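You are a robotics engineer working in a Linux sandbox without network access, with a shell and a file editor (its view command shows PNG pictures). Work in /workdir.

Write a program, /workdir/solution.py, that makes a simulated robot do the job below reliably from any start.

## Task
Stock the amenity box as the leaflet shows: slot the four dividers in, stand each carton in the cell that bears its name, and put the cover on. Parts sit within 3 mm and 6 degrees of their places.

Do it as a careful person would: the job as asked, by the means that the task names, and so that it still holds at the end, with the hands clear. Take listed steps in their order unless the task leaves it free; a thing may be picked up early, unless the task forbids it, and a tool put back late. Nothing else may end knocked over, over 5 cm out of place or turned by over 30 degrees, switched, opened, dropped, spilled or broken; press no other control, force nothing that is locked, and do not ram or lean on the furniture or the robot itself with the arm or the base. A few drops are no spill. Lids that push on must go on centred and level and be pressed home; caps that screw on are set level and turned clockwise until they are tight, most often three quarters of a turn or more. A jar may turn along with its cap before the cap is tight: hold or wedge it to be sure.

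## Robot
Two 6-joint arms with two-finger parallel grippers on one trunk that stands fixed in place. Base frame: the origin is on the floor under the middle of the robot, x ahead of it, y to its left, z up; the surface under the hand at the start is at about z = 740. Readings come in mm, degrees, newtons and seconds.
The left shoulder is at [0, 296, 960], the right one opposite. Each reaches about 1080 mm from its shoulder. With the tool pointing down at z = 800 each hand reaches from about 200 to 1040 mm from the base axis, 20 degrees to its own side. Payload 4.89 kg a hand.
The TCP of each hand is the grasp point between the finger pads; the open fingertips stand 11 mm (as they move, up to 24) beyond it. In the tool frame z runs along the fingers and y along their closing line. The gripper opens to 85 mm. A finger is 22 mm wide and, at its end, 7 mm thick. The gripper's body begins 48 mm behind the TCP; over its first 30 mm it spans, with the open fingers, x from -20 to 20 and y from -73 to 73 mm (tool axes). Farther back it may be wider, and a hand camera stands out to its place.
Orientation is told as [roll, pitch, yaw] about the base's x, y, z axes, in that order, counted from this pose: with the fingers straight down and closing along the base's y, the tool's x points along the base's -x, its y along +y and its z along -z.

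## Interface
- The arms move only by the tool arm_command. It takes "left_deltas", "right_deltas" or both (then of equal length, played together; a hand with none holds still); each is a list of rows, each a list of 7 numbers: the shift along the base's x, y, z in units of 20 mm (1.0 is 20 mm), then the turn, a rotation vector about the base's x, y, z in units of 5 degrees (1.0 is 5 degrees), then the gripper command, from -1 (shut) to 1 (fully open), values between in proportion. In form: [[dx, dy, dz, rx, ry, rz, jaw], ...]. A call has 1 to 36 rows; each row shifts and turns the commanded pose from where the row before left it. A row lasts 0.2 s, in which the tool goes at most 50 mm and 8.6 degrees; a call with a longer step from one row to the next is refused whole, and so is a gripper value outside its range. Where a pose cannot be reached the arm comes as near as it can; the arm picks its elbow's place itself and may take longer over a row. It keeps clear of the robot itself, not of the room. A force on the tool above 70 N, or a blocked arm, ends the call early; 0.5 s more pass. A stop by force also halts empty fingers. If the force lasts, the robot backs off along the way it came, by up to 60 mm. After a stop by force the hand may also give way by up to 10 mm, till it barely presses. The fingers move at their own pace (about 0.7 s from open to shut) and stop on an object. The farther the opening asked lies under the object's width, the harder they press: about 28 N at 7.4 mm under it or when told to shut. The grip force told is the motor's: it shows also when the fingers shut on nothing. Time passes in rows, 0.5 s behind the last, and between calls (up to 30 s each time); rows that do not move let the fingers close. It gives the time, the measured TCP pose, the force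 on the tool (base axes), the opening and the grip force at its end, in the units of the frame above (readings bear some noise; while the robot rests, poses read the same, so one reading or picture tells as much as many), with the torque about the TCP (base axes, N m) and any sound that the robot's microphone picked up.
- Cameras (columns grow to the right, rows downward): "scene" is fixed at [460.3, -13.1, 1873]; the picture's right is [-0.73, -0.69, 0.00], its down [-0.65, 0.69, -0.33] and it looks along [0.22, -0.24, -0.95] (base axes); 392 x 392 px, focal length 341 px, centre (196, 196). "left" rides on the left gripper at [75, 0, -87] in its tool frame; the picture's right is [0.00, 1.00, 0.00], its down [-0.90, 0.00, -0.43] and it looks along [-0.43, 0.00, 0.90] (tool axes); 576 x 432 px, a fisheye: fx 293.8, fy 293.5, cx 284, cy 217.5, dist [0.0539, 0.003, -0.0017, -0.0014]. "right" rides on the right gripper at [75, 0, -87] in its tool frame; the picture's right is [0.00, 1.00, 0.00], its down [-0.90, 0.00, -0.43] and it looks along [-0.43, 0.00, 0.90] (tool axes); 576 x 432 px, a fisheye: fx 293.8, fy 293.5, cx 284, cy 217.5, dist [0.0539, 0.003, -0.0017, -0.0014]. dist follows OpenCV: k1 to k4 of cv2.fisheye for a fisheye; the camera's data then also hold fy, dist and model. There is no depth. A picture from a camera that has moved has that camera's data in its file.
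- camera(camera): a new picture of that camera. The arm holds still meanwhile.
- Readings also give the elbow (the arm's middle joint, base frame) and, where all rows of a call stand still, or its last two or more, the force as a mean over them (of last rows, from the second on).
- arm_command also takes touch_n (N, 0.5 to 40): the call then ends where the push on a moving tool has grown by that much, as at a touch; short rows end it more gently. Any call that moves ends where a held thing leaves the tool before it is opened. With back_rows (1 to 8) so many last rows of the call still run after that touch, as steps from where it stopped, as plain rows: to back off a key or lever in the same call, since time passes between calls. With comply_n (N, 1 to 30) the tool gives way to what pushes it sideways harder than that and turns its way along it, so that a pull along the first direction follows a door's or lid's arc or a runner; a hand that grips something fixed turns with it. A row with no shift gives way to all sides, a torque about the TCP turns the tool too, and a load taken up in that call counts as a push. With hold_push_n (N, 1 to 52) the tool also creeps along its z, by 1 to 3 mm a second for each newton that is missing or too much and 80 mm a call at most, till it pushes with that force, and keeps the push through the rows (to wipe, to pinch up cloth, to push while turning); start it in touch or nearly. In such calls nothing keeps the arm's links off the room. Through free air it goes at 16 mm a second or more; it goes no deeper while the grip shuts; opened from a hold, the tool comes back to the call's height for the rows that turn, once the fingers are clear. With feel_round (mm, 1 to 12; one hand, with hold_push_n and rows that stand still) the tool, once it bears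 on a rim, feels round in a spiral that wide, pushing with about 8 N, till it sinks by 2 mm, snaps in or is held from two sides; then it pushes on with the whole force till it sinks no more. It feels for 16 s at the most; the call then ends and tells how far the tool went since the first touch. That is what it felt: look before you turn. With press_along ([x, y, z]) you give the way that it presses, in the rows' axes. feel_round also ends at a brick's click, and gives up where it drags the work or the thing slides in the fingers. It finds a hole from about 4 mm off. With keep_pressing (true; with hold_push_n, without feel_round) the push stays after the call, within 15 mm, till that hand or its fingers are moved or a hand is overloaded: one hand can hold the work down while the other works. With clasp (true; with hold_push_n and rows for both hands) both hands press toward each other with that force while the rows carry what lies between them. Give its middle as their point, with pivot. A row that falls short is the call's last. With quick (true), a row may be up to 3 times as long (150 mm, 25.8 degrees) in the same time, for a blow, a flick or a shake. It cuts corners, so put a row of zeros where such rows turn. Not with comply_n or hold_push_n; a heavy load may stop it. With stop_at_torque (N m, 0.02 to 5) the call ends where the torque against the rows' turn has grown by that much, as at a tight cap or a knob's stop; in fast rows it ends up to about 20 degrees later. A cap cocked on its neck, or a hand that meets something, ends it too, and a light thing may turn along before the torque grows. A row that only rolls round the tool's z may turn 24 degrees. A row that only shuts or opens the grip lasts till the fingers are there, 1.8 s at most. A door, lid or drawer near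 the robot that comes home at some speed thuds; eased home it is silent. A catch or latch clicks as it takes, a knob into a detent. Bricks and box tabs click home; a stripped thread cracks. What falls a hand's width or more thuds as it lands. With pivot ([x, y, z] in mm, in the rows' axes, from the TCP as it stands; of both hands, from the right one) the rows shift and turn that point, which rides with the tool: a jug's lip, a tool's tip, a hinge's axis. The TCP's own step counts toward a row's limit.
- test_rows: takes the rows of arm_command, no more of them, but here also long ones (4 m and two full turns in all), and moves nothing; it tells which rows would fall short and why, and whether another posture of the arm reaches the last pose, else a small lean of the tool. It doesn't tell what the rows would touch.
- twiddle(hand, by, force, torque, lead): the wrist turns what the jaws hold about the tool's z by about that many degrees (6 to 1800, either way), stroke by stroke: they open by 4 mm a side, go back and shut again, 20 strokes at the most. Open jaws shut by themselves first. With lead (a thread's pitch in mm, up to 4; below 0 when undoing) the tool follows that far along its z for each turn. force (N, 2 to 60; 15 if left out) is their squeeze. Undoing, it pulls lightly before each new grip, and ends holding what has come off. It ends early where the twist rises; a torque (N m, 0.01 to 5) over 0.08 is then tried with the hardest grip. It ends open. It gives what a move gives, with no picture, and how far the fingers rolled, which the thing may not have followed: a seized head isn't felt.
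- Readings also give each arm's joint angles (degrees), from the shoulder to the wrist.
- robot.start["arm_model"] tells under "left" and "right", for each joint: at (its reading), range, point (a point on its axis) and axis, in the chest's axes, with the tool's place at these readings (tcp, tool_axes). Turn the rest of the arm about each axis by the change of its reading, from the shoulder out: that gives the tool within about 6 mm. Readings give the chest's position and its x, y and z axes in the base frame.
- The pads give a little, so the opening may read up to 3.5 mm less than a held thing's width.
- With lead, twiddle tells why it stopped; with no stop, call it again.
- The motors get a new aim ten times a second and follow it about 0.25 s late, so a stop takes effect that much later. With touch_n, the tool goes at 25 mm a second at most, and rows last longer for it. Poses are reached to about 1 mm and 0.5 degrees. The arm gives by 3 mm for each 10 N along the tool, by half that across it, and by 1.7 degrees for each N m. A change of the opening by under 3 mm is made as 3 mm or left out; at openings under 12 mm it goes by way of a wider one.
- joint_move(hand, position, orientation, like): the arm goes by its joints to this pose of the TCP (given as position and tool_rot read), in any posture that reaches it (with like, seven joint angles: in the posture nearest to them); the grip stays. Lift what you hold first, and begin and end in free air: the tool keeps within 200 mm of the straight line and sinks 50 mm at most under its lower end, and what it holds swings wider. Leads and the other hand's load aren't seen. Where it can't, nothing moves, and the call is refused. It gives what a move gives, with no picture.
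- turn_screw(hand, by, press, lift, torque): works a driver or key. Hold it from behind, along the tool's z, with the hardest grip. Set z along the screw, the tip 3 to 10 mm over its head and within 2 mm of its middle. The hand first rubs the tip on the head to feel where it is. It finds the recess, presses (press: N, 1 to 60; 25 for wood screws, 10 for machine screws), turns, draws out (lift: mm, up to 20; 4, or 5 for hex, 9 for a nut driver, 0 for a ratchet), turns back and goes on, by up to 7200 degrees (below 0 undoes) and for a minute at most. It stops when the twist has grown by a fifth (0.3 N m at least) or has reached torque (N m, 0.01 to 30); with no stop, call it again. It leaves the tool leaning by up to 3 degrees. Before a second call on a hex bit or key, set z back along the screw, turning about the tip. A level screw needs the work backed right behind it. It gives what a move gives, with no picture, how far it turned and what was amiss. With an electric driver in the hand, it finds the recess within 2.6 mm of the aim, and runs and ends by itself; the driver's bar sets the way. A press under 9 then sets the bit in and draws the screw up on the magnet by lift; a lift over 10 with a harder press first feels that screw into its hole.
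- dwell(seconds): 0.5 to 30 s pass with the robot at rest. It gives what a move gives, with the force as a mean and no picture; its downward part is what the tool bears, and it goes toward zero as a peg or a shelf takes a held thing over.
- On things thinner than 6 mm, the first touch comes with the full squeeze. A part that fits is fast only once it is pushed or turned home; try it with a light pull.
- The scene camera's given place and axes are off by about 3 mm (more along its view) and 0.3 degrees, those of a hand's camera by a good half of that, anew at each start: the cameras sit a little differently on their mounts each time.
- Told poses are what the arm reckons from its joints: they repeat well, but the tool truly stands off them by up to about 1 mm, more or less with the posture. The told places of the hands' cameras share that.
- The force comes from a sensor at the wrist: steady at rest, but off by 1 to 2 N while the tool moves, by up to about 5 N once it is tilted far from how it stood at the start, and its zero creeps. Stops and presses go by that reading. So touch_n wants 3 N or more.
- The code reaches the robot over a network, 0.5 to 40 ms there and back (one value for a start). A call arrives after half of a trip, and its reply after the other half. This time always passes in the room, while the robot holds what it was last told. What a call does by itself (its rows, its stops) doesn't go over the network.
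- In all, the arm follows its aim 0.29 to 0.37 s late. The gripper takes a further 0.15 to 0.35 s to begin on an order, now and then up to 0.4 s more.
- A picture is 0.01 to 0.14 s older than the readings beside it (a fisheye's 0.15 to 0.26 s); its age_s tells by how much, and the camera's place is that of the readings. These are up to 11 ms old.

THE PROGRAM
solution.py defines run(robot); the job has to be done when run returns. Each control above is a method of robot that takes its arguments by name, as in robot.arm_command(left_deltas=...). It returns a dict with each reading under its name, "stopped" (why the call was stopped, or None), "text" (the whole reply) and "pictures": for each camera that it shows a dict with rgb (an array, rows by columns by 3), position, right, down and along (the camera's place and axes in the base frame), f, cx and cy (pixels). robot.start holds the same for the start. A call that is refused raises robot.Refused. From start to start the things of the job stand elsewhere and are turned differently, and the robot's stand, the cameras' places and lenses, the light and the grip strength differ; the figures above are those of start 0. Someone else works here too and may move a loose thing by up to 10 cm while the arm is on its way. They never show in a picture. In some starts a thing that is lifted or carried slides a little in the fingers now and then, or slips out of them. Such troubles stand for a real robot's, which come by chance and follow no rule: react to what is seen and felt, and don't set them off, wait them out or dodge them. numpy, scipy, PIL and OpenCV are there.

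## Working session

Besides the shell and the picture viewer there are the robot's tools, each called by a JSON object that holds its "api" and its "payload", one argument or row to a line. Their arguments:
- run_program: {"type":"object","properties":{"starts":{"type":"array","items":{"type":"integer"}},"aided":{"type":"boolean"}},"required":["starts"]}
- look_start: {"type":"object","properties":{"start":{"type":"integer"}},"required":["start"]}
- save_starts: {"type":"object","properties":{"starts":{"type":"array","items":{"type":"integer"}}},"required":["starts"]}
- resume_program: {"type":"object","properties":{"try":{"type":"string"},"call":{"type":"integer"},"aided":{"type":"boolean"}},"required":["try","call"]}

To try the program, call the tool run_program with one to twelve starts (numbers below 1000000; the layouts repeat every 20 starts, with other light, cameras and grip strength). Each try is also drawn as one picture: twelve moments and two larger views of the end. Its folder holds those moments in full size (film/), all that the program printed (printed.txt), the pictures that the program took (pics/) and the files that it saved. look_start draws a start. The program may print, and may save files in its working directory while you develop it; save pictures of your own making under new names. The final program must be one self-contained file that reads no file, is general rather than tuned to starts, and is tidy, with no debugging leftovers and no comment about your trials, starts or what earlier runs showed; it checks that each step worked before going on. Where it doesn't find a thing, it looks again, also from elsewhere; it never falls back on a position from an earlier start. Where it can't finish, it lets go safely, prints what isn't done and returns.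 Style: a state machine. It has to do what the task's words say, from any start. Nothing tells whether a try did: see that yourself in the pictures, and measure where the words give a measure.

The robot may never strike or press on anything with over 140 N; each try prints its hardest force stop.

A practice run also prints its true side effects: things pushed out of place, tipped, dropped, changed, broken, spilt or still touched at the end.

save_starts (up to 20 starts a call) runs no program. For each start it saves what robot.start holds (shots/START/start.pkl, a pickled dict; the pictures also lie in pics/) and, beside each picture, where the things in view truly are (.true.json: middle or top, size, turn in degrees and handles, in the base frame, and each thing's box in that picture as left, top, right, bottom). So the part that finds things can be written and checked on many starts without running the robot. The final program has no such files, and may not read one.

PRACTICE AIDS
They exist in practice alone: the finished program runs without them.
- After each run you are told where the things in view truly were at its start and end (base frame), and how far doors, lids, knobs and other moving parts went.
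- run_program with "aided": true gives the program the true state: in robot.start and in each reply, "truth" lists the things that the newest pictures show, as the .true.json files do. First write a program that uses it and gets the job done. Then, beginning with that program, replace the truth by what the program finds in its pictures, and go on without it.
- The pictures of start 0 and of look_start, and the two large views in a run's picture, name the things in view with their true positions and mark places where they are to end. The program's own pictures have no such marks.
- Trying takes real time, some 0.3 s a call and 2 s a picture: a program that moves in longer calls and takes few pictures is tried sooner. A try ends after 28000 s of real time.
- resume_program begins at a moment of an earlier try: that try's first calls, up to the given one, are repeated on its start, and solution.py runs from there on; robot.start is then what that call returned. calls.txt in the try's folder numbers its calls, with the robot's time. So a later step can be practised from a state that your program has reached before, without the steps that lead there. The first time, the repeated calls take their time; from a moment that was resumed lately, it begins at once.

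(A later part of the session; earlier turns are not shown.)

```bash
cd /workdir && cat build.sh && wc -l src/*.py && cat src/a_kit.py src/b_shapes.py
```

```text
cat src/[a-m]_*.py > core.py
if [ "$1" = final ]; then cp core.py solution.py; elif [ "$1" = dev ]; then cat core.py src/z_dev.py $2 > solution.py; fi
  213 src/a_kit.py
  201 src/b_shapes.py
  332 src/c_see.py
  116 src/d_arm.py
  207 src/e_plan.py
  383 src/f_job.py
   79 src/z_dev.py
 1531 total
"""Stock the amenity box: four dividers, nine cartons and the cover, in the leaflet's order.

Lengths are in mm and angles in degrees; poses are 4 x 4 matrices in the base frame.
A hand's frame lies at its TCP, with z up from the fingertips, y along the closing line
and the camera on the -x side. A part's frame lies in the middle of its underside.
"""
import collections
import enum
import itertools

import cv2
import numpy as np
from scipy.spatial.transform import Rotation

# ---------------------------------------------------------------- the kit

TABLE_Z = 740.0
BASE_SIZE = (335.0, 137.0, 7.5)
WALL_OUTER = (322.2, 123.8)
WALL = 9.0
FLOOR = BASE_SIZE[2]
RIM = 29.5
RIM_CHAMFER = 2.0
ROW_PITCH = 37.0
END_COLUMN = 120.7
GROOVE_X = 86.6
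GROOVE_Y = ROW_PITCH / 2
LONG_DIVIDER = (311.0, 5.0, 22.0)
SHORT_DIVIDER = (113.0, 5.0, 22.0)
LONG_CARTON = (160.0, 22.0, 34.0)
SHORT_CARTON = (55.0, 22.0, 34.0)
LONG_LABEL = (150.0, 20.0)
SHORT_LABEL = (52.0, 20.0)
COVER_SIZE = (137.0, 335.0, 40.0)
KNOB_SIZE = (22.0, 22.0, 22.0)
STAND_SIZE = (90.0, 160.0, 13.0)
STAND_SEAT = 5.0
STAND_SLOTS = ((21.0, LONG_DIVIDER), (63.0, LONG_DIVIDER),
               (-63.0, SHORT_DIVIDER), (-21.0, SHORT_DIVIDER))
LEAFLET_WIDTH = 420.0
LEAFLET_HEIGHT = 268.0
LEAFLET_LEAN = 0.55

# name, colour of carton and label, column and row of the cell
CELLS = (("shoe sponge", "black", -1, 1), ("cotton buds", "pink", -1, 0),
         ("shower cap", "blue", -1, -1), ("comb", "white", 0, 1),
         ("dental kit", "green", 0, 0), ("dental kit", "green", 0, -1),
         ("hand cream", "red", 1, 1), ("ear plugs", "purple", 1, 0),
         ("sewing kit", "yellow", 1, -1))

# hue (direction of log R/G, log B/G against the grey table): middle, half span, least strength
HUES = {"wood": (-58, 17, 0.24), "yellow": (-82, 8, 0.40), "red": (-6, 15, 0.36),
        "pink": (17, 17, 0.20), "purple": (63, 22, 0.18), "blue": (133, 28, 0.20),
        "green": (-146, 28, 0.18)}

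# ---------------------------------------------------------------- the robot

CAMERA_PLACE = np.array([-75.0, 0.0, 87.5])
CAMERA_AXES = np.array([[0.0, 1.0, 0.0], [0.9028, 0.0, 0.4301], [0.4301, 0.0, -0.9028]])
FULL_OPENING = 85.2
ROW_UNITS = np.array([20.0, 20.0, 20.0, 5.0, 5.0, 5.0])
MAX_ROWS = 36
MAX_YAW = 128.0
MAX_TILT = 54.0
WRIST_HEIGHT = 242.0
WRIST_ASIDE = 134.0
WRIST_AHEAD = 100.0
ARM_LENGTH = 806.0

# ways round an obstacle: how far to rise above both ends, and how far to swing toward the robot
ROUTES = ((None, 0), (0, 0), (25, 0), (50, 0), (0, 80), (25, 80), (50, 160), (100, 160))


# ---------------------------------------------------------------- geometry

def pose(x=0.0, y=0.0, z=0.0, yaw=0.0, pitch=0.0, roll=0.0):
    matrix = np.eye(4)
    matrix[:3, :3] = Rotation.from_euler("xyz", [roll, pitch, yaw], degrees=True).as_matrix()
    matrix[:3, 3] = x, y, z
    return matrix


def inverse(matrix):
    return np.linalg.inv(matrix)


def transform(matrix, points):
    return np.asarray(points, float) @ matrix[:3, :3].T + matrix[:3, 3]


def raised(matrix, height):
    return pose(z=height) @ matrix


def at_height(matrix, z):
    return raised(matrix, z - matrix[2, 3])


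def yaw_of(matrix):
    return float(np.degrees(np.arctan2(matrix[1, 0], matrix[0, 0])))


def tilt_of(matrix):
    return float(np.degrees(np.arccos(np.clip(matrix[2, 2], -1.0, 1.0))))


def wrap(angle, period=360.0):
    return (angle + period / 2) % period - period / 2


def difference(goal, now):
    """The shift and the rotation vector (base axes) that take one pose to another."""
    turn = Rotation.from_matrix(goal[:3, :3] @ now[:3, :3].T).as_rotvec(degrees=True)
    return np.r_[goal[:3, 3] - now[:3, 3], turn]


def step_pose(step):
    """The pose that a shift and a rotation vector stand for."""
    matrix = pose(*step[:3])
    matrix[:3, :3] = Rotation.from_rotvec(step[3:], degrees=True).as_matrix()
    return matrix


def step_of(matrix):
    return difference(matrix, np.eye(4))


def angles_of(matrix):
    """Yaw, pitch and roll."""
    return Rotation.from_matrix(matrix[:3, :3]).as_euler("xyz", degrees=True)[::-1]


def levelled(matrix, z):
    return pose(matrix[0, 3], matrix[1, 3], z, yaw_of(matrix))


def slid(matrix, x, y=0.0):
    """A pose shifted level, along and across its own heading."""
    return pose(*(levelled(matrix, 0.0)[:3, :2] @ (x, y))) @ matrix


def backed(hand, distance):
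    """A hand's pose drawn back: as steeply upward as the plane of its pads allows."""
    way = np.array([0.0, 0.0, 1.0]) - hand[2, 1] * hand[:3, 1]
    return pose(*(distance * way / np.linalg.norm(way))) @ hand


def distance_of(one, other):
    return float(np.linalg.norm(one[:3, 3] - other[:3, 3]))


def between(start, goal, stride, turn):
    """Evenly spaced poses after the start, up to the goal."""
    first, last = (np.r_[matrix[:3, 3], angles_of(matrix)] for matrix in (start, goal))
    count = max(np.linalg.norm((last - first)[:3]) / stride,
                np.linalg.norm((last - first)[3:]) / turn)
    return [pose(*step) for step in np.linspace(first, last, max(1, int(np.ceil(count))) + 1)[1:]]


def ramp(value, low, high):
    return np.clip((value - low) / (high - low), 0.0, 1.0)


def block(size, x=0.0, y=0.0, z=0.0):
    """The low and the high corner of a cuboid that stands on the given point."""
    half = np.array([size[0] / 2, size[1] / 2, 0.0])
    foot = np.array([x, y, z])
    return np.array([foot - half, foot + half + [0.0, 0.0, size[2]]])


def corners(cuboid):
    return np.array(list(itertools.product(*cuboid.T)))


def bounds_of(points):
    return np.array([points.min(0), points.max(0)])


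def lattice(xs, ys):
    return [(x, y) for x in xs for y in ys]


def tip_reach(width):
    """How far the fingertips stand beyond the TCP at an opening."""
    return float(np.interp(width, [0, 21, 32, 43, 64, 85], [24, 24, 23.3, 22.1, 17.9, 11]))


def gripper_pieces(width):
    """Convex pieces (corner points, hand frame) that cover fingers, links and palm."""
    half, tip = width / 2, -tip_reach(width)
    finger = ((half, tip), (half + 8, tip), (half + 14, tip + 17), (half + 17, tip + 40),
              (half, tip + 40))
    links = ((half + 2, tip + 41), (half + 27, tip + 41), (9, 64), (9, 75), (74, 75), (74, 50))
    pieces = [corners(block((40, 80, 40), z=60))]
    for side in (-1, 1):
        for profile, depth in ((finger, 11.5), (links, 16.0)):
            pieces.append(np.array([(x, side * y, z) for x in (-depth, depth)
                                    for y, z in profile]))
    return pieces


def gripper_balls(width):
    """Balls (x, y, z, radius; hand frame) that stand for fingers, palm, camera and wrist."""
    half, tip = width / 2, -tip_reach(width)
    balls = [(0, 0, 85, 42), (*CAMERA_PLACE + (0, 0, 10), 30), (0, 0, 150, 50), (0, 0, 240, 70)]
    for side in (-1, 1):
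        balls += [(x, side * (half + 3.5), tip + 3.5, 3.5) for x in (-7, 0, 7)]
        balls += [(x, side * (half + 4.5), tip + 12, 4.5) for x in (-7, 0, 7)]
        balls += [(x, side * (half + 7.0), tip + 24, 7.0) for x in (-5, 5)]
        balls += [(0, side * (half + 15), tip + 46, 16), (0, side * 54, 62, 20)]
    return np.array(balls, float)


# ---------------------------------------------------------------- shapes

class Shape:
    """What a thing looks like: solid blocks, sampled edges, and a sketch for the search."""

    def __init__(self, size, colour, creases=False):
        self.size, self.colour = np.array(size), colour
        self.creases = creases      # whether edges between two lit faces are looked for
        self.blocks = []
        self.sketch = []
        self.marks = []             # (x, z) on its side faces where print or a notch shows
        self.points = np.zeros((0, 3))
        self.along = np.zeros((0, 3))
        self.faces = np.zeros((0, 2, 3))
        self.colours = np.zeros(0, dtype=str)
        self.flat = np.zeros(0, dtype=bool)

    def add_edge(self, start, end, face, other_face, colour, flat=False):
        """An edge between two faces; of a flat patch, the other face points out of it."""
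        start, end = np.array(start, float), np.array(end, float)
        length = np.linalg.norm(end - start)
        count = max(5, int(length / 2.5))
        margin = min(1.5, length / 4) / length
        shares = np.linspace(margin, 1 - margin, count)[:, None]
        self.points = np.r_[self.points, start + shares * (end - start)]
        self.along = np.r_[self.along, np.tile((end - start) / length, (count, 1))]
        self.faces = np.r_[self.faces, np.tile([face, other_face], (count, 1, 1))]
        self.colours = np.r_[self.colours, [colour] * count]
        self.flat = np.r_[self.flat, [flat] * count]

    def add_patch(self, cuboid, colour, facing=2, high=1):
        """The outline of one face of a cuboid (its top, unless told), as a flat patch."""
        for axis, side in itertools.product({0, 1, 2} - {facing}, (0, 1)):
            ends = cuboid.copy()
            ends[:, facing], ends[:, axis] = cuboid[high, facing], cuboid[side, axis]
            self.add_edge(*ends, np.eye(3)[facing] * (2 * high - 1),
                          np.eye(3)[axis] * (2 * side - 1), colour, flat=True)

    def add_outline(self, cuboid, colour):
        """The twelve edges of a cuboid."""
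        for first, second in ((2, 0), (2, 1), (1, 0)):
            for one, two in itertools.product((0, 1), (0, 1)):
                ends = cuboid.copy()
                ends[:, first], ends[:, second] = cuboid[one, first], cuboid[two, second]
                self.add_edge(*ends, np.eye(3)[first] * (2 * one - 1),
                              np.eye(3)[second] * (2 * two - 1), colour)


def slab_sketch(size, colour, margin=7.0):
    """A cuboid from above: the colour on its top, and not around it."""
    length, width = size[0] / 2, size[1] / 2
    xs = np.linspace(-length + 4, length - 4, max(3, int(length / 12) + 2))
    ys = np.linspace(-width + 4, width - 4, max(3, int(width / 12) + 2))
    return [(colour, size[2], 1.0, lattice(xs, ys)),
            (colour, size[2], -0.6, lattice(xs, (-width - margin, width + margin))),
            (colour, size[2], -0.4, lattice((-length - margin, length + margin), ys))]


def fallen_sketch(size, colour):
    """A cuboid that may lie on something of its own colour: its edges count too."""
    length, width = size[0] / 2, size[1] / 2
    xs = np.linspace(-length + 4, length - 4, max(3, int(length / 12) + 2))
    sketch = slab_sketch(size, colour) + [
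        ("edge", size[2], 0.7, lattice(xs, (-width, width))),
        ("edge", size[2], 0.2, lattice((-length, length), (-width / 2, width / 2)))]
    if colour == "wood" and width > 8.0:
        sketch.append(("edge", size[2], -0.3, lattice(xs, [0.0])))
    return sketch


def carton_shape(size, colour):
    shape = Shape(size, colour, creases=True)
    shape.blocks = [block(size)]
    cues = {"white": "white lit", "black": "black dark"}.get(colour, colour)
    shape.add_outline(block(np.subtract(size, (0.4, 0.4, 0.0))), cues)
    shape.marks = lattice(np.arange(-22.0, 23.0), np.arange(19.0, 27.0))
    ring = np.array(size[:2]) / 2 + 18.0
    shape.sketch = slab_sketch(size, colour) + [
        ("table", 0.0, 0.3, lattice((-ring[0], 0, ring[0]), (-ring[1], ring[1]))
         + lattice((-ring[0], ring[0]), [0]))]
    return shape


def divider_shape(size):
    shape = Shape(size, "wood")
    shape.blocks = [block(size)]
    x, y, z = size[0] / 2, size[1] / 2, size[2]
    cues = "wood lit"
    for side in (-1, 1):
        shape.add_edge((-x, side * y, z), (x, side * y, z), (0, 0, 1), (0, side, 0), cues, True)
        shape.add_patch(block(size), cues, facing=1, high=max(side, 0))
        for level, face in ((0.0, (0, 0, -1)), (z, (0, 0, 1))):
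            shape.add_edge((side * x, -y, level), (side * x, y, level), face, (side, 0, 0), cues)
    notch, low = (GROOVE_X, 13.0) if size == LONG_DIVIDER else (GROOVE_Y, 2.0)
    xs = notch + np.arange(-6.0, 7.0)
    shape.marks = lattice(np.r_[-xs, xs], low + np.arange(8.0))
    return shape


def gripper_shape(width):
    """A whole hand, with its camera and wrist, as something to keep clear of."""
    shape = Shape((40.0, 146.0, 100.0), "black")
    shape.blocks = [bounds_of(piece) for piece in gripper_pieces(width)]
    shape.blocks += [block((90, 90, 200), z=100), block((60, 60, 60), *CAMERA_PLACE - (0, 0, 20))]
    return shape


def fingertips_shape():
    """The edges of the fully open fingers that stand out in the hand's own picture."""
    shape = Shape((22.0, 100.0, 36.0), "black")
    tip = -tip_reach(FULL_OPENING)
    for side in (-1, 1):
        y, inward = side * FULL_OPENING / 2, (0, -side, 0)
        shape.add_edge((-8.8, y, tip), (-8.8, y + side * 6, tip), (-1, 0, 0), (0, 0, -1), "black")
        shape.add_edge((-8, y, tip), (8, y, tip), inward, (0, 0, -1), "black")
        shape.add_edge((11, y, tip + 3), (11, y, tip + 33), inward, (1, 0, 0), "black")
    return shape


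def box_shape(dividers=()):
    """The box, with the dividers (size and seat) that stand in it."""
    shape = Shape((*BASE_SIZE[:2], RIM), "wood")
    shape.blocks = [block(BASE_SIZE)]
    for bevel, top in ((0.0, RIM - RIM_CHAMFER), (RIM_CHAMFER, RIM)):
        length, width = np.subtract(WALL_OUTER, 2 * bevel)
        wall, height = WALL - bevel, top - FLOOR
        for side in (-1, 1):
            shape.blocks += [block((length, wall, height), y=side * (width - wall) / 2, z=FLOOR),
                             block((wall, width, height), x=side * (length - wall) / 2, z=FLOOR)]
    shape.add_outline(block(BASE_SIZE), "wood")
    shape.add_outline(block((*WALL_OUTER, RIM - RIM_CHAMFER - FLOOR), z=FLOOR), "wood")
    for _, colour, column, row in CELLS:
        label = block((*(SHORT_LABEL if column else LONG_LABEL), 0.0),
                      column * END_COLUMN, row * ROW_PITCH, FLOOR)
        shape.add_patch(label, f"{colour} plain")
    for size, seat in dividers:
        shape.add_patch(bounds_of(transform(seat, block(size))), "lit")
    return shape


def box_sketch(stocked):
    """The box from above, with cartons in the cells whose numbers are given."""
    rim = (lattice(np.linspace(-150, 150, 9), (-57, 57)) + lattice((-156, 156), (-35, 0, 35)))
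    around = (lattice(np.linspace(-150, 150, 7), (-82, 82)) + lattice((-182, 182), (-35, 0, 35)))
    sketch = [("wood", RIM, 0.4, rim), ("wood", FLOOR, -0.3, around)]
    for number, (_, colour, column, row) in enumerate(CELLS):
        xs = column * END_COLUMN + np.array((-15, 0, 15) if column else (-65, -45, 45, 65))
        height = FLOOR + (SHORT_CARTON[2] if number in stocked else 0.0)
        sketch.append((colour, height, 0.6 / len(CELLS),
                       lattice(xs, row * ROW_PITCH + np.array((-5, 5)))))
    return sketch


def cover_shape():
    shape = Shape(COVER_SIZE, "wood", creases=True)
    shape.blocks = [block(COVER_SIZE), block(KNOB_SIZE, z=COVER_SIZE[2])]
    shape.add_outline(block(COVER_SIZE), "wood")
    shape.sketch = slab_sketch(COVER_SIZE, "wood", margin=9.0)
    shape.sketch[0] = ("wood", COVER_SIZE[2], 1.0,
                       lattice(np.linspace(-63, 63, 7), np.linspace(-162, 162, 10)))
    return shape


def stand_shape():
    shape = Shape(STAND_SIZE, "wood")
    shape.blocks = [block(STAND_SIZE)]
    shape.add_outline(block(STAND_SIZE), "wood")
    return shape


def stand_sketch(slots):
    """The stand from above, with dividers in the slots whose numbers are given."""
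    top = STAND_SEAT + LONG_DIVIDER[2]
    sketch = [("wood", STAND_SIZE[2], 0.6, lattice((-39, 0, 39), np.linspace(-74, 74, 7))),
              ("wood", STAND_SIZE[2], -0.5, lattice((-30, 0, 30), (-92, 92))),
              ("wood", STAND_SIZE[2], -0.5, lattice((-54, 54), (-42, 0, 42)))]
    xs = np.r_[np.linspace(-150, -65, 5), np.linspace(65, 150, 5)]
    ys = [y for number, (y, size) in enumerate(STAND_SLOTS)
          if number in slots and size == LONG_DIVIDER]
    sketch.append(("wood", top - 5, 0.4, lattice(xs, ys)) if ys
                  else ("wood", STAND_SIZE[2], 0.4, lattice((-39, 39), (-74, -42, 0, 42, 74))))
    return sketch


def leaflet_shape():
    """The leaflet's frame lies in the middle of its lower edge; it leans back along +x."""
    shape = Shape((LEAFLET_HEIGHT * LEAFLET_LEAN, LEAFLET_WIDTH, LEAFLET_HEIGHT), "paper")
    half = LEAFLET_WIDTH / 2
    for z in np.arange(0.0, LEAFLET_HEIGHT, 30.0):
        front = z * LEAFLET_LEAN
        shape.blocks.append(np.array([[front, -half, z], [210.0, half, z + 30.0]]))
    ys = np.linspace(-half + 6, half - 6, 12)
    shape.sketch = [("paper", 9.0, 0.4, lattice([6.0], ys)),
                    ("paper", 3.0, -0.5, lattice([-9.0], ys))]
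    for z in (30.0, 70.0, 110.0):
        x = [z * LEAFLET_LEAN]
        shape.sketch += [("paper", z, 0.2, lattice(x, (-half + 5, -70, 70, half - 5))),
                         ("paper", z, -0.17, lattice(x, (-half - 12, half + 12)))]
    return shape
```

```bash
cd /workdir && cat src/c_see.py
```

```text
# ---------------------------------------------------------------- pictures

NUDGE = 0.01
NUDGES = [step_pose(NUDGE * axis) for axis in np.eye(6)]
LIFTS = (0.0, 13.0, 28.0, 41.0)
LEANS = ((0.0, 0.0), (30.0, 0.0), (-30.0, 0.0), (0.0, 30.0), (0.0, -30.0))


def sample(image, pixels):
    """Values of an image at (column, row) places of any array shape."""
    flat = pixels.reshape(-1, 2).astype(np.float32)
    padded = np.resize(flat, (-(-len(flat) // 512), 512, 2))
    values = cv2.remap(image, padded, None, cv2.INTER_LINEAR, borderMode=cv2.BORDER_CONSTANT)
    values = values.reshape(-1, *image.shape[2:])[:len(flat)]
    return values.reshape(pixels.shape[:-1] + image.shape[2:])


def hidden(eye, points, things):
    """Which of the points lie behind a block of these things, seen from the eye."""
    result = np.zeros(len(points), dtype=bool)
    for shape, where in things:
        way = (points - eye) @ where[:3, :3]
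        way = np.where(np.abs(way) < 1e-9, 1e-9, way).T
        bounds = np.reshape(shape.blocks, (-1, 2, 3)) + [[0.3], [-0.3]]
        bounds -= (eye - where[:3, 3]) @ where[:3, :3]
        shares = bounds[..., None] / way
        enter, leave = shares.min(1).max(1), shares.max(1).min(1)
        result |= ((enter < leave) & (enter < 1.0) & (leave > 0.0)).any(0)
    return result


class View:
    """A hand camera's picture, with its lens and its colours set against the grey table."""

    def __init__(self, picture, width, grey=None, mount=np.zeros(3)):
        self.axes = np.array([picture["right"], picture["down"], picture["along"]], float)
        self.focal = np.array([picture["f"], picture.get("fy", picture["f"])])
        self.centre = np.array([picture["cx"], picture["cy"]])
        self.dist = picture.get("dist", np.zeros(4))
        self.hand = np.eye(4)
        self.hand[:3, :3] = Rotation.from_matrix(self.axes.T @ CAMERA_AXES).as_matrix()
        self.hand[:3, 3] = picture["position"] - self.hand[:3, :3] @ CAMERA_PLACE
        self.eye = transform(self.hand, CAMERA_PLACE + mount)
        self.image = cv2.GaussianBlur(picture["rgb"].astype(np.float32), (0, 0), 0.7)
        self.free = self._free_pixels(width)
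        logs = np.log(self.image + 4.0)
        self.grey = self._table_grey(logs, grey)
        logs -= self.grey
        self.level = logs[..., 1]
        self.tint = logs[..., 0] - self.level, logs[..., 2] - self.level
        self._evidence = {}

    def project(self, points):
        local = (np.asarray(points, float) - self.eye) @ self.axes.T
        radius = np.hypot(local[..., 0], local[..., 1]) + 1e-9
        angle = np.minimum(np.arctan2(radius, local[..., 2]), 1.6)
        bent = angle * np.polyval(np.r_[self.dist[::-1], 1.0], angle * angle)
        return self.centre + self.focal * local[..., :2] * (bent / radius)[..., None]

    def _free_pixels(self, width):
        """1 where the picture shows the room, 0 where it shows the gripper or the lens's rim."""
        rows, columns = self.image.shape[:2]
        free = np.zeros((rows, columns), np.uint8)
        cv2.circle(free, tuple(int(c) for c in self.centre), int(1.12 * self.focal[0]), 1, -1)
        free[:3], free[-3:], free[:, :3], free[:, -3:] = 0, 0, 0, 0
        for piece in gripper_pieces(width):
            outline = self.project(transform(self.hand, piece))
            cv2.fillConvexPoly(free, cv2.convexHull(np.round(outline).astype(np.int32)), 0)
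        free[int(self.centre[1] + 0.6 * self.focal[1]):] = 0
        return free.astype(np.float32)

    def _table_grey(self, logs, earlier):
        """The table's log colour; the camera's earlier value serves where little of it shows."""
        xs, ys = np.meshgrid(np.arange(450.0, 1000.0, 5.0), np.arange(-600.0, 600.0, 5.0))
        pixels = self.project(np.stack([xs, ys, np.full_like(xs, TABLE_Z)], -1)).reshape(-1, 2)
        values = sample(logs, pixels)[sample(self.free, pixels) > 0.99]
        cast = np.zeros(3) if earlier is None else earlier - earlier[1]
        tints = values - values[:, 1:2] - cast
        values = values[np.abs(tints).max(1, initial=0.0) < (0.3 if earlier is None else 0.12)]
        if len(values) >= 200:
            return np.median(values, axis=0)
        return np.median(logs.reshape(-1, 3), axis=0) if earlier is None else earlier

    def evidence(self, colour):
        """How well each pixel agrees with a colour, from 0 to 1."""
        if colour not in self._evidence:
            self._evidence[colour] = self._weigh(colour).astype(np.float32)
        return self._evidence[colour]

    def _weigh(self, colour):
        strength = np.hypot(*self.tint)
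        if colour == "lit":
            return 2.5 * (self.level + self.tint[0])
        if colour == "dark":
            return -2.5 * self.level
        if colour == "edge":
            logs = np.log(self.image + 4.0)
            slopes = [cv2.Sobel(logs, -1, *order, scale=0.125) for order in ((1, 0), (0, 1))]
            steep = np.sqrt(np.sum(np.square(slopes), axis=(0, 3)))
            return cv2.dilate(ramp(steep, 0.03, 0.1), np.ones((3, 3)))
        if colour == "plain":
            return 1.0 - self.evidence("wood")
        if colour == "paper":
            return cv2.dilate(ramp(strength, 0.25, 0.15) * ramp(self.level, 0.05, 0.25),
                              np.ones((3, 3)))
        if colour == "white":
            return ramp(strength, 0.28, 0.16) * ramp(self.level, 0.08, 0.36)
        if colour == "black":
            return ramp(strength, 0.28, 0.16) * ramp(self.level, -0.3, -0.62)
        if colour == "table":
            return ramp(strength, 0.16, 0.09) * ramp(np.abs(self.level + 0.15), 0.62, 0.45)
        middle, span, least = HUES[colour]
        off = np.abs(wrap(np.degrees(np.arctan2(self.tint[1], self.tint[0])) - middle))
        return ramp(off, span + 3.0, span - 3.0) * ramp(strength, 0.6 * least, 1.3 * least)


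def unscreened(view, screens, edges_only):
    """1 where a picture is not taken up by known things, or by their edges."""
    free = view.free.copy()
    for shape, where in screens:
        if edges_only:
            wire = Shape(shape.size, shape.colour)
            for cuboid in shape.blocks:
                wire.add_outline(cuboid, shape.colour)
            points = transform(where, np.r_[wire.points, shape.points])
            for pixel in view.project(points[~hidden(view.eye, points, screens)]):
                cv2.circle(free, (round(pixel[0]), round(pixel[1])), 4, 0.0, -1)
        else:
            points = np.concatenate([corners(cuboid) for cuboid in shape.blocks])
            outline = np.round(view.project(transform(where, points))).astype(np.int32)
            cv2.fillConvexPoly(free, cv2.convexHull(outline), 0.0)
    return free


class Plan:
    """The table seen from above, blended from several views, without the things that are known."""

    def __init__(self, views, screens=()):
        self.views, self.screens = views, screens
        self._free = {}

    def evidence(self, colour, z, xs, ys):
        """The evidence for a colour at the points of a grid on a level plane."""
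        edges = colour == "edge"
        if edges not in self._free:
            self._free[edges] = [unscreened(view, self.screens, edges) for view in self.views]
        grid = np.stack([*np.meshgrid(xs, ys, indexing="ij"), np.full((len(xs), len(ys)), z)], -1)
        total, weights = np.zeros(grid.shape[:2]), np.full(grid.shape[:2], 1e-9)
        for view, free in zip(self.views, self._free[edges]):
            pixels = view.project(grid)
            weight = sample(free, pixels) * (300.0 / np.linalg.norm(grid - view.eye, axis=-1)) ** 4
            unprinted = cv2.morphologyEx(view.evidence(colour), cv2.MORPH_CLOSE, np.ones((5, 5)))
            total += weight * sample(unprinted, pixels)
            weights += weight
        return (total / weights).astype(np.float32)

    def scan(self, sketch, area, cell, yaws, barred):
        """Try a sketch at every place of a grid and every yaw; gives the best score and pose."""
        pad = int(max(np.hypot(*point) for *_, points in sketch for point in points) / cell) + 2
        xs, ys = (low + cell * np.arange(-pad, int((high - low) / cell) + 1 + pad)
                  for low, high in area)
        maps = {key: self.evidence(*key, xs, ys) for key in {part[:2] for part in sketch}}
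        xs, ys = xs[pad:-pad], ys[pad:-pad]
        penalty = np.zeros((len(xs), len(ys)), np.float32)
        for spot, radius in barred:
            penalty[np.hypot(xs[:, None] - spot[0], ys[None, :] - spot[1]) < radius] = -2.0
        best = (-np.inf, None)
        for yaw in yaws:
            turn, score = pose(yaw=yaw)[:2, :2], penalty.copy()
            for colour, z, weight, points in sketch:
                part = np.zeros_like(score)
                for i, j in np.round(np.array(points) @ turn.T / cell).astype(int) + pad:
                    part += maps[colour, z][i:i + len(xs), j:j + len(ys)]
                score += part * (weight / len(points))
            i, j = np.unravel_index(score.argmax(), score.shape)
            if score[i, j] > best[0]:
                best = (float(score[i, j]), pose(xs[i], ys[j], TABLE_Z, yaw))
        return best

    def seek(self, sketch, area, yaws, barred=(), lift=0.0):
        """The score (about 1 at best) and the pose of a sketch's best match within an area."""
        sketch = [(colour, TABLE_Z + lift + z, *rest) for colour, z, *rest in sketch]
        _, rough = self.scan(sketch, area, 4.0, yaws, barred)
        yaws = yaw_of(rough) + np.arange(-6.0, 6.1, 1.0)
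        score, found = self.scan(sketch, around(rough, 8.0), 1.0, yaws, barred)
        return score, raised(found, lift)


def around(where, radius):
    return [(middle - radius, middle + radius) for middle in where[:2, 3]]


class Fit:
    """A fitted pose, the share of the edges in view that bear it out, and its spread."""

    def __init__(self, where, support=0.0, count=0, spread=np.full(6, np.inf)):
        self.pose, self.support, self.count, self.spread = where, support, count, spread

    def sound(self, least, spread=np.inf):
        return self.support >= least and self.count >= 20 and self.spread[:2].max() <= spread


def edges_in_view(view, shape, where, others):
    """The shape's edge points that the view shows, with their outward normals in the picture."""
    points, turn = transform(where, shape.points), where[:3, :3]
    faces = shape.faces @ turn.T
    sight = view.eye - points
    facing = np.einsum("nij,nj->ni", faces, sight / np.linalg.norm(sight, axis=1)[:, None])
    crease = (facing > 0).all(1) & ~shape.flat
    upper = faces[:, 0, 2] >= faces[:, 1, 2]
    first = shape.flat | np.where(crease, upper, facing[:, 0] > 0)
    outward = np.where(first[:, None], faces[:, 1], faces[:, 0])
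    seen = np.where(shape.flat, (facing[:, 0] > 0.1) & (faces[:, 0, 2] > 0.5), (facing > 0).any(1))
    seen &= ~crease | (shape.creases & (facing.min(1) > 0.12) & (faces[:, :, 2].max(1) > 0.7))
    pixels = view.project(points)
    tangent = view.project(points + shape.along @ turn.T) - pixels
    normal = tangent[:, ::-1] * [1, -1] / (np.linalg.norm(tangent, axis=1)[:, None] + 1e-9)
    normal *= np.sign(np.sum(normal * (view.project(points + outward) - pixels), 1))[:, None]
    for offset in (-2.5, 2.5):
        seen &= sample(view.free, pixels + offset * normal) > 0.99
    seen[seen] = ~hidden(view.eye, points[seen], [(shape, where), *others])
    for offset in (-1.2, 1.2):
        beside, flat = points + offset * outward, seen & shape.flat
        seen[flat] = ~hidden(view.eye, beside[flat], [(shape, where)])
        seen[seen] = ~hidden(view.eye, beside[seen], others)
    alike = [(other, at) for other, at in [(shape, where), *others] if other.colour == shape.colour]
    outline = seen & ~crease & ~shape.flat
    seen[outline] = ~hidden(view.eye, (points - 0.8 * sight)[outline], alike)
    colours = np.where(crease, "lit", shape.colours)
    return shape.points[seen], pixels[seen], normal[seen], colours[seen]


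def match_edges(view, pixels, normals, colours, reach):
    """The strongest step out of each point's colour along its normal: offset and strength."""
    offsets = np.arange(-reach - 2.5, reach + 2.51, 0.5)
    lines = pixels[:, None] + offsets[None, :, None] * normals[:, None]
    profile = sample(view.image, lines) / np.exp(view.grey[1])
    contrast = np.linalg.norm(profile[:, 6:-4] - profile[:, 4:-6], axis=-1)
    drop = np.zeros_like(contrast)
    for colour in set(colours):
        cues = np.array([sample(view.evidence(cue), lines[colours == colour])
                         for cue in colour.split()])
        drop[colours == colour] = (cues[..., :-10] - cues[..., 10:]).max(0)
    offsets = offsets[5:-5]
    peak = np.zeros(contrast.shape, dtype=bool)
    peak[:, 1:-1] = (contrast[:, 1:-1] >= contrast[:, :-2]) & (contrast[:, 1:-1] > contrast[:, 2:])
    peak &= sample(view.free, lines[:, 5:-5]) > 0.99
    merit = np.sqrt(contrast) * ramp(drop, 0.05, 0.5) * peak
    best = np.clip((merit * (1 - 0.4 * (offsets / reach) ** 2)).argmax(1), 1, len(offsets) - 2)
    rows = np.arange(len(best))
    before, middle, after = (contrast[rows, best + k] for k in (-1, 0, 1))
    fine = 0.25 * (before - after) / np.minimum(before - 2 * middle + after, -1e-6)
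    return offsets[best] + np.clip(fine, -0.3, 0.3), ramp(merit[rows, best], 0.08, 0.3)


def fit_edges(views, shape, guess, leeway, others=(), reaches=(8, 5, 3, 2, 2)):
    """Fit a shape's edges to the views; leeway is how far each of six level axes may be off."""
    frame = start = levelled(guess, guess[2, 3])
    attitude, stiffness = inverse(start) @ guess, np.diag(1.0 / np.square(leeway))
    result = Fit(guess)
    for reach in reaches:
        misses, slopes, weights, creases = [], [], [], []
        for view in views:
            points, pixels, normals, colours = edges_in_view(view, shape, frame @ attitude, others)
            if len(points) < 5:
                continue
            miss, weight = match_edges(view, pixels, normals, colours, reach)
            moved = [view.project(transform(frame @ nudge @ attitude, points)) for nudge in NUDGES]
            slopes.append(np.sum((np.array(moved) - pixels) * normals, -1).T / NUDGE)
            misses.append(miss)
            weights.append(weight)
            creases.append(colours == "lit")
        if not misses:
            return Fit(guess)
        misses, slopes, weights, creases = map(np.concatenate, (misses, slopes, weights, creases))
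        drift, step = step_of(inverse(start) @ frame), np.zeros(6)
        for scale in np.geomspace(reach, max(0.5, reach / 6), 6):
            trust = weights / (1 + ((misses - slopes @ step) / scale) ** 2) ** 2
            normal = slopes.T @ (trust[:, None] * slopes) + stiffness
            step = np.linalg.solve(normal, slopes.T @ (trust * misses) - stiffness @ drift)
        frame = frame @ step_pose(step)
        agree = ((np.abs(misses - slopes @ step) < 1.0) & (weights > 0.2))[~creases]
        result = Fit(frame @ attitude, agree.sum() / max(1, len(agree)), int(agree.sum()),
                     np.sqrt(np.diag(np.linalg.inv(normal))))
    return result


def fit_nearby(views, shape, guess, leeway, others, shifts):
    """The best fit from several starts, shifted along and across the shape."""
    best = Fit(guess)
    for shift in shifts:
        fit = fit_edges(views, shape, slid(guess, *shift), leeway, others)
        if fit.support * fit.count > 1.05 * best.support * best.count:
            best = fit
        if best.sound(0.85, spread=0.6):
            break
    return best


def fallen_guesses(views, shape, area, others):
    """Rough poses of a thing that stands, lies or leans, on the table or on top of others."""
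    plan = Plan(views, [(other, at) for other, at in others if other.colour == shape.colour])
    length, width, height = shape.size
    postures = [(shape.size, 0.0)] + [((length, height, width), 90.0)] * bool(shape.marks)
    yaws = np.arange(0.0, 180.0, min(5.0, 600.0 / shape.size.max()))
    for (size, roll), lift in itertools.product(postures, LIFTS):
        barred = []
        for _ in range(2):
            _, where = plan.seek(fallen_sketch(size, shape.colour), area, yaws, barred, lift)
            barred.append((where[:2, 3], 20.0))
            for lean, pitch in LEANS:
                pitch *= min(1.0, 60.0 / length)
                yield (where @ pose(z=size[2] / 2, pitch=pitch, roll=roll + lean)
                       @ pose(z=-height / 2))


def right_way_up(views, shape, where):
    """Of a pose and the same turned over, the one that the marks on the thing's side bear out."""
    over = where @ pose(z=shape.size[2], roll=180.0)
    if tilt_of(where) < 35.0 or tilt_of(over) < 35.0:
        return min(where, over, key=tilt_of)

    def shades(view, candidate):
        face = np.sign(candidate[2, 1]) * shape.size[1] / 2
        pixels = view.project(transform(candidate, [(x, face, z) for x, z in shape.marks]))
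        return np.log(sample(view.image, pixels) + 4.0), sample(view.free, pixels).min()

    lead = 0.0
    for view in views:
        (one, free), (other, free_too) = shades(view, where), shades(view, over)
        lead += free * free_too * (one.std(0).sum() - other.std(0).sum())
    return where if lead > 0 else over
```

```bash
cd /workdir && cat src/d_arm.py src/e_plan.py
```

```text
# ---------------------------------------------------------------- the arms

class Arm:
    """One arm with its gripper and its camera."""

    def __init__(self, robot, side):
        self.robot, self.side = robot, side
        self.sign = 1.0 if side == "left" else -1.0
        self.shoulder = (np.array(robot.start["chest position"], float)
                         + robot.start["arm_model"][side]["point"][0])
        self.opening = FULL_OPENING
        self.mount = np.zeros(3)
        self.grey = None
        self._read(robot.start)
        self.aim = self.pose

    def _read(self, reply):
        self.pose = pose(*reply[f"{self.side}_position"], *reply[f"{self.side}_tool_rot"][::-1])
        self.force = np.array(reply[f"{self.side}_wrist_force"])
        self.torque = np.array(reply[f"{self.side}_ft_torque"])
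        self.width = reply[f"{self.side}_width"]
        self.grip = reply[f"{self.side}_gripper_force"]

    def _play(self, steps, **options):
        """Send steps as rows; gives the reason for a stop, or None."""
        jaw = float(np.clip(2 * self.opening / FULL_OPENING - 1, -1, 1))
        rows = [[*(step / ROW_UNITS).tolist(), jaw] for step in steps]
        for first in range(0, len(rows), MAX_ROWS):
            deltas = {f"{self.side}_deltas": rows[first:first + MAX_ROWS]}
            reply = self.robot.arm_command(**deltas, **options)
            self._read(reply)
            if reply["stopped"]:
                return reply["stopped"]
        return None

    def move(self, *goals, stride=30.0, rest=0, **options):
        """Go through the poses. Rows shift the commanded pose, so that one is kept track of."""
        path = [self.aim]
        for goal in goals:
            path += between(path[-1], goal, stride, turn=0.21 * stride)
        steps = [difference(after, before) for before, after in zip(path, path[1:])]
        stopped = self._play(steps + [np.zeros(6)] * rest, **options)
        self.aim = path[-1]
        if stopped:
            line = steps[-1][:3] / (np.linalg.norm(steps[-1][:3]) + 1e-9)
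            self.aim = pose(*(line * (line @ difference(self.pose, self.aim)[:3]))) @ self.aim
        miss = difference(self.pose, self.aim)
        if np.linalg.norm(miss[:3]) > 2.5 or np.linalg.norm(miss[3:]) > 1.5:
            self.aim = self.pose
        else:
            self.aim = pose(*(0.15 * miss[:3])) @ self.aim
        return stopped

    def rise(self, height, **options):
        return self.move(raised(self.aim, height), **options)

    def back_off(self, distance, **options):
        return self.move(backed(self.aim, distance), stride=8.0, **options)

    def feel(self, goal, force=5.0, stride=2.0):
        """Go slowly to the goal, or until the hand touches something."""
        return self.move(goal, stride=stride, touch_n=force)

    def set_opening(self, opening):
        self.opening = opening
        self._play([np.zeros(6)] * 4)

    def trim(self, goal, slack):
        """Step aside and back until the hand is at the goal, within a slack in x, y and yaw."""
        for attempt in range(6):
            if abs(yaw_of(goal) - yaw_of(self.pose)) < slack[2] * (1.0 + 0.1 * attempt):
                break
            self.move(goal @ pose(yaw=(0.8 + 0.13 * attempt) * (-1) ** attempt), goal)
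        for attempt in range(6):
            miss = difference(self.pose, goal)[:3]
            shares = (miss @ levelled(goal, 0.0)[:3, :2]) / slack[:2]
            if np.linalg.norm(shares) < 1.0 + 0.1 * attempt:
                break
            self.aim = pose(*(0.2 * miss)) @ self.aim
            self.move(slid(goal, 1.8 * np.cos(1.75 * attempt), 1.8 * np.sin(1.75 * attempt)), goal)

    def look(self):
        picture = self.robot.camera(camera=self.side)["pictures"][self.side]
        view = View(picture, self.width, self.grey, self.mount)
        self.grey = view.grey
        return view

    def calibrate(self, views):
        """Find how the camera sits on its mount from where it shows the open fingertips."""
        fits = []
        for view in views:
            free, view.free = view.free, np.ones_like(view.free)
            fit = fit_edges([view], fingertips_shape(), view.hand, (4, 4, 4, 0.01, 0.01, 0.01),
                            reaches=(12, 8, 4, 2, 2))
            fits.append((fit.support, (inverse(view.hand) @ fit.pose)[:3, 3]))
            view.free = free
        support, offset = max(fits, key=lambda entry: entry[0])
        if support > 0.8:
            self.mount = self.mount - offset
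            for view in views:
                view.eye = transform(view.hand, CAMERA_PLACE + self.mount)

    def overreach(self, hand):
        """By how much the arm is too short for a pose (below zero where it reaches)."""
        wrist = transform(hand, (0, 0, WRIST_HEIGHT)) - self.shoulder
        radius = max(np.hypot(*wrist[:2]), WRIST_ASIDE + 1.0)
        heading = np.arctan2(wrist[1], wrist[0]) + self.sign * np.arcsin(WRIST_ASIDE / radius)
        across = np.array([-np.sin(heading), np.cos(heading), 0.0])
        ahead = np.cross(across, hand[:3, 2])
        end = wrist - WRIST_AHEAD * ahead / np.linalg.norm(ahead)
        return float(np.linalg.norm(end - (end @ across) * across)) - ARM_LENGTH

    def parking(self):
        return pose(420.0, self.sign * 500.0, TABLE_Z + 280.0)


# ---------------------------------------------------------------- things and plans

class Thing:
    """A thing on the table, and its pose (None while unknown), which follows what carries it."""

    def __init__(self, name, shape):
        self.name, self.shape = name, shape
        self.carrier, self.local = None, None

    @property
    def known(self):
        return self.local is not None and getattr(self.carrier, "known", True)

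    @property
    def pose(self):
        return self.local if self.carrier is None else self.carrier.pose @ self.local

    def put(self, where, carrier=None):
        self.carrier = carrier
        self.local = where if carrier is None else inverse(carrier.pose) @ where


class Part(Thing):
    """A thing that goes into the box, and the way it is handled."""

    offsets = (0.0,)        # places to grip from its top, along the hand's x from its middle
    side_offsets = ()       # places to grip it where it lies on its side
    pitches = (0.0, 8.0, -8.0, 16.0, -16.0, 24.0, -24.0, 32.0, -32.0)
    leans = (0.0,)          # rolls of the hand against it, for more reach
    bites = (10.0, 6.0)     # how far the fingertips reach below its top
    margins = (7.0, 3.5)    # gap at each finger on the way down
    pinch = FULL_OPENING    # how far under its width the fingers are sent
    hover = RIM + 20.0      # height of its underside over the table while it is carried
    drop = 2.5              # it is let go once it is this near to its seat
    lead = 0.0              # shift along the hand's x that shows it and the box best
    play = None             # how far it may be off in the hand, along and about x, y, z
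    slack = None            # how closely the hand is lined up over the seat: x, y, yaw

    def __init__(self, name, shape, seat):
        super().__init__(name, shape)
        self.seat, self.show = seat, seat
        self.home = None
        self.seated = False
        self.tries = 0


class Divider(Part):
    hover = RIM + 30.0
    play = (6.0, 0.7, 1.0, 0.1, 0.2, 0.5)

    def __init__(self, name, size, seat):
        super().__init__(name, divider_shape(size), seat)
        self.show = seat.copy()
        self.slack = (0.6, 0.3, 34.0 / size[0])
        middles = np.subtract(WALL_OUTER, WALL + RIM_CHAMFER) / 2
        if size == LONG_DIVIDER:
            self.offsets, self.side_offsets = (-70.0,), (0.0, 25.0, -25.0, 115.0, -115.0)
            self.lead, self.tilt = -22.0, 3.5
            self.show[1, 3] = 0.0
            self.walls = [pose(0.0, side * middles[1], RIM) for side in (-1, 1)]
        else:
            self.side_offsets = (-42.0, 42.0)
            self.lead, self.tilt = -33.0, 6.0
            self.show[0, 3] *= 0.65
            self.walls = [pose(side * middles[0], 0.0, RIM, 90.0) for side in (-1, 1)]


class Carton(Part):
    leans = (0.0, 6.0, -6.0, 12.0, -12.0, 18.0, -18.0)
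    pinch = 4.0
    drop = 6.0
    play = (6.0, 1.0, 2.0, 0.3, 3.0, 1.0)
    slack = (0.6, 0.6, 1.0)

    def __init__(self, name, colour, column, row):
        size = SHORT_CARTON if column else LONG_CARTON
        seat = pose(column * END_COLUMN, row * ROW_PITCH, FLOOR)
        super().__init__(f"{name} carton", carton_shape(size, colour), seat)
        step = 8.0 if column else 20.0
        self.offsets = (0.0, step, -step, 2 * step, -2 * step)
        self.side_offsets = (-19.0, 19.0) if column else (-25.0, 25.0, -45.0, 45.0)


class Cover(Part):
    pitches = (0.0,)
    bites = (16.0,)
    margins = (10.0,)
    hover = RIM + 24.0
    lead = 35.0
    play = (4.0, 0.5, 3.0, 0.2, 2.0, 3.0)
    slack = (0.6, 0.3, 0.1)

    def __init__(self):
        super().__init__("cover", cover_shape(), pose(z=FLOOR, yaw=90.0))


Way = collections.namedtuple("Way", "arm offset pitch lean bite margin flip turn")


class Grasp:
    """A way to take a part, by its top (face 0) or by one of its sides (face -90 or 90)."""

    def __init__(self, part, face, way):
        self.part, self.face, self.way = part, face, way
        held = part.shape.blocks[-1]
        _, self.width, thickness = np.ptp(held, axis=0)[[0, 2, 1] if face else [0, 1, 2]]
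        self.opening = self.width + 2 * way.margin
        self.squeeze = max(0.0, self.width - part.pinch)
        self.thin = thickness < way.bite
        depth = min(way.bite, thickness - 1.0) - 7.0 * abs(np.sin(np.radians(way.pitch)))
        self.tips = (pose(*held.mean(0), roll=face) @ pose(yaw=way.flip)
                     @ pose(way.offset, 0.0, thickness / 2 - depth, pitch=way.pitch))
        self.hand = self.tips @ pose(z=tip_reach(self.width))

    def taking(self):
        """The hand's pose for gripping the part where it is now."""
        return (self.part.pose @ self.tips @ pose(roll=self.way.lean)
                @ pose(z=tip_reach(self.width)))


def solids(things):
    return [(thing.shape, thing.pose) for thing in things]


def part_balls(shape, held):
    """Points (as balls, hand frame) along the level edges of a held part, which may sag."""
    low, high = shape.blocks[0]
    xs, ys = (np.linspace(low[k], high[k], int((high[k] - low[k]) / 15) + 2) for k in (0, 1))
    outline = lattice(xs, ys[[0, -1]]) + lattice(xs[[0, -1]], ys)
    points = transform(held, [(x, y, z) for x, y in outline for z in (low[2], high[2])])
    points[:, 2] -= 0.1 * np.abs(points[:, 0])
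    return np.c_[points, np.zeros(len(points))]


def clearance(balls, hands, obstacles):
    """The least gap between balls that ride on the hand, at these poses, and the obstacles."""
    centres = np.concatenate([transform(hand, balls[:, :3]) for hand in hands])
    radii = np.tile(balls[:, 3], len(hands))
    least = (centres[:, 2] - radii).min() - TABLE_Z
    for shape, where in obstacles:
        local = transform(inverse(where), centres)
        for low, high in shape.blocks:
            outside = np.maximum(low - local, local - high)
            gaps = np.linalg.norm(np.maximum(outside, 0), axis=1) + np.minimum(outside.max(1), 0)
            least = min(least, (gaps - radii).min())
    return float(least)


def ways_to_take(arms, part, faces):
    """All ways to take a part, with their effort, the easiest first."""
    ways = []
    for face in faces:
        offsets = part.side_offsets if face else part.offsets
        for way in itertools.starmap(Way, itertools.product(
                arms, offsets, part.pitches, part.leans, part.bites, part.margins,
                (0.0, 180.0), (0.0,) if face else (0.0, 180.0))):
            effort = (0.3 * abs(face) + 12.0 * arms.index(way.arm) + abs(way.pitch)
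                      + 1.5 * abs(way.lean) + 0.25 * (abs(way.offset) - abs(offsets[0]))
                      + 2.0 * (part.bites[0] - way.bite + part.margins[0] - way.margin))
            ways.append((effort, face, way))
    return sorted(ways, key=lambda entry: entry[0])


def plan_grasp(arms, part, seat, obstacles, faces=(0.0, 90.0, -90.0)):
    """The best grasp that is clear and in reach both where the part is and at its seat."""
    faces = [face for face in faces if tilt_of(part.pose @ pose(roll=face)) < MAX_TILT]
    best, least = None, np.inf
    for cost, face, way in ways_to_take(arms, part, faces):
        if cost >= least:
            break
        grasp = Grasp(part, face, way)
        taking = grasp.taking()
        hands = [taking] if face else [taking, seat @ pose(yaw=way.turn) @ grasp.hand]
        yaws = np.array([yaw_of(hand) for hand in hands])
        cost += 0.03 * np.abs(yaws).sum() + 0.01 * np.ptp(yaws) + 0.2 * tilt_of(taking)
        if (cost >= least or np.abs(yaws).max() > MAX_YAW or tilt_of(taking) > MAX_TILT
                or max(way.arm.overreach(raised(hand, 45.0)) for hand in hands) > 0):
            continue
        gap = clearance(gripper_balls(grasp.opening), [taking, backed(taking, 40.0)], obstacles)
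        cost += 5.0 * max(0.0, (0.5 if grasp.thin else 4.0) - gap)
        if gap > -3.0 and cost < least:
            best, least = grasp, cost
    return best


def plan_route(start, goal, balls, obstacles):
    """Poses that lead to the goal: straight if that is clear, else over or round the obstacles."""
    ends = [clearance(balls, [end], obstacles) for end in (start, goal)]
    best, widest = None, -np.inf
    for rise, detour in ROUTES:
        route = [goal]
        if rise is not None:
            z = max(start[2, 3], goal[2, 3]) + rise
            route = [at_height(start, z), at_height(goal, z), goal]
            if detour:
                legs = between(route[0], route[1], 5.0, 2.0)
                route.insert(1, pose(x=-detour) @ legs[len(legs) // 2])
        level = [start, goal] if rise is None else route[:-1]
        path = [step for leg in zip(level, level[1:]) for step in between(*leg, 12.0, 4.0)]
        gap = clearance(balls, [level[0], *path], obstacles)
        if gap >= (min(12.0, *ends) - 0.5 if rise is None else 10.0):
            return route
        if gap > widest:
            best, widest = route, gap
    return best
```

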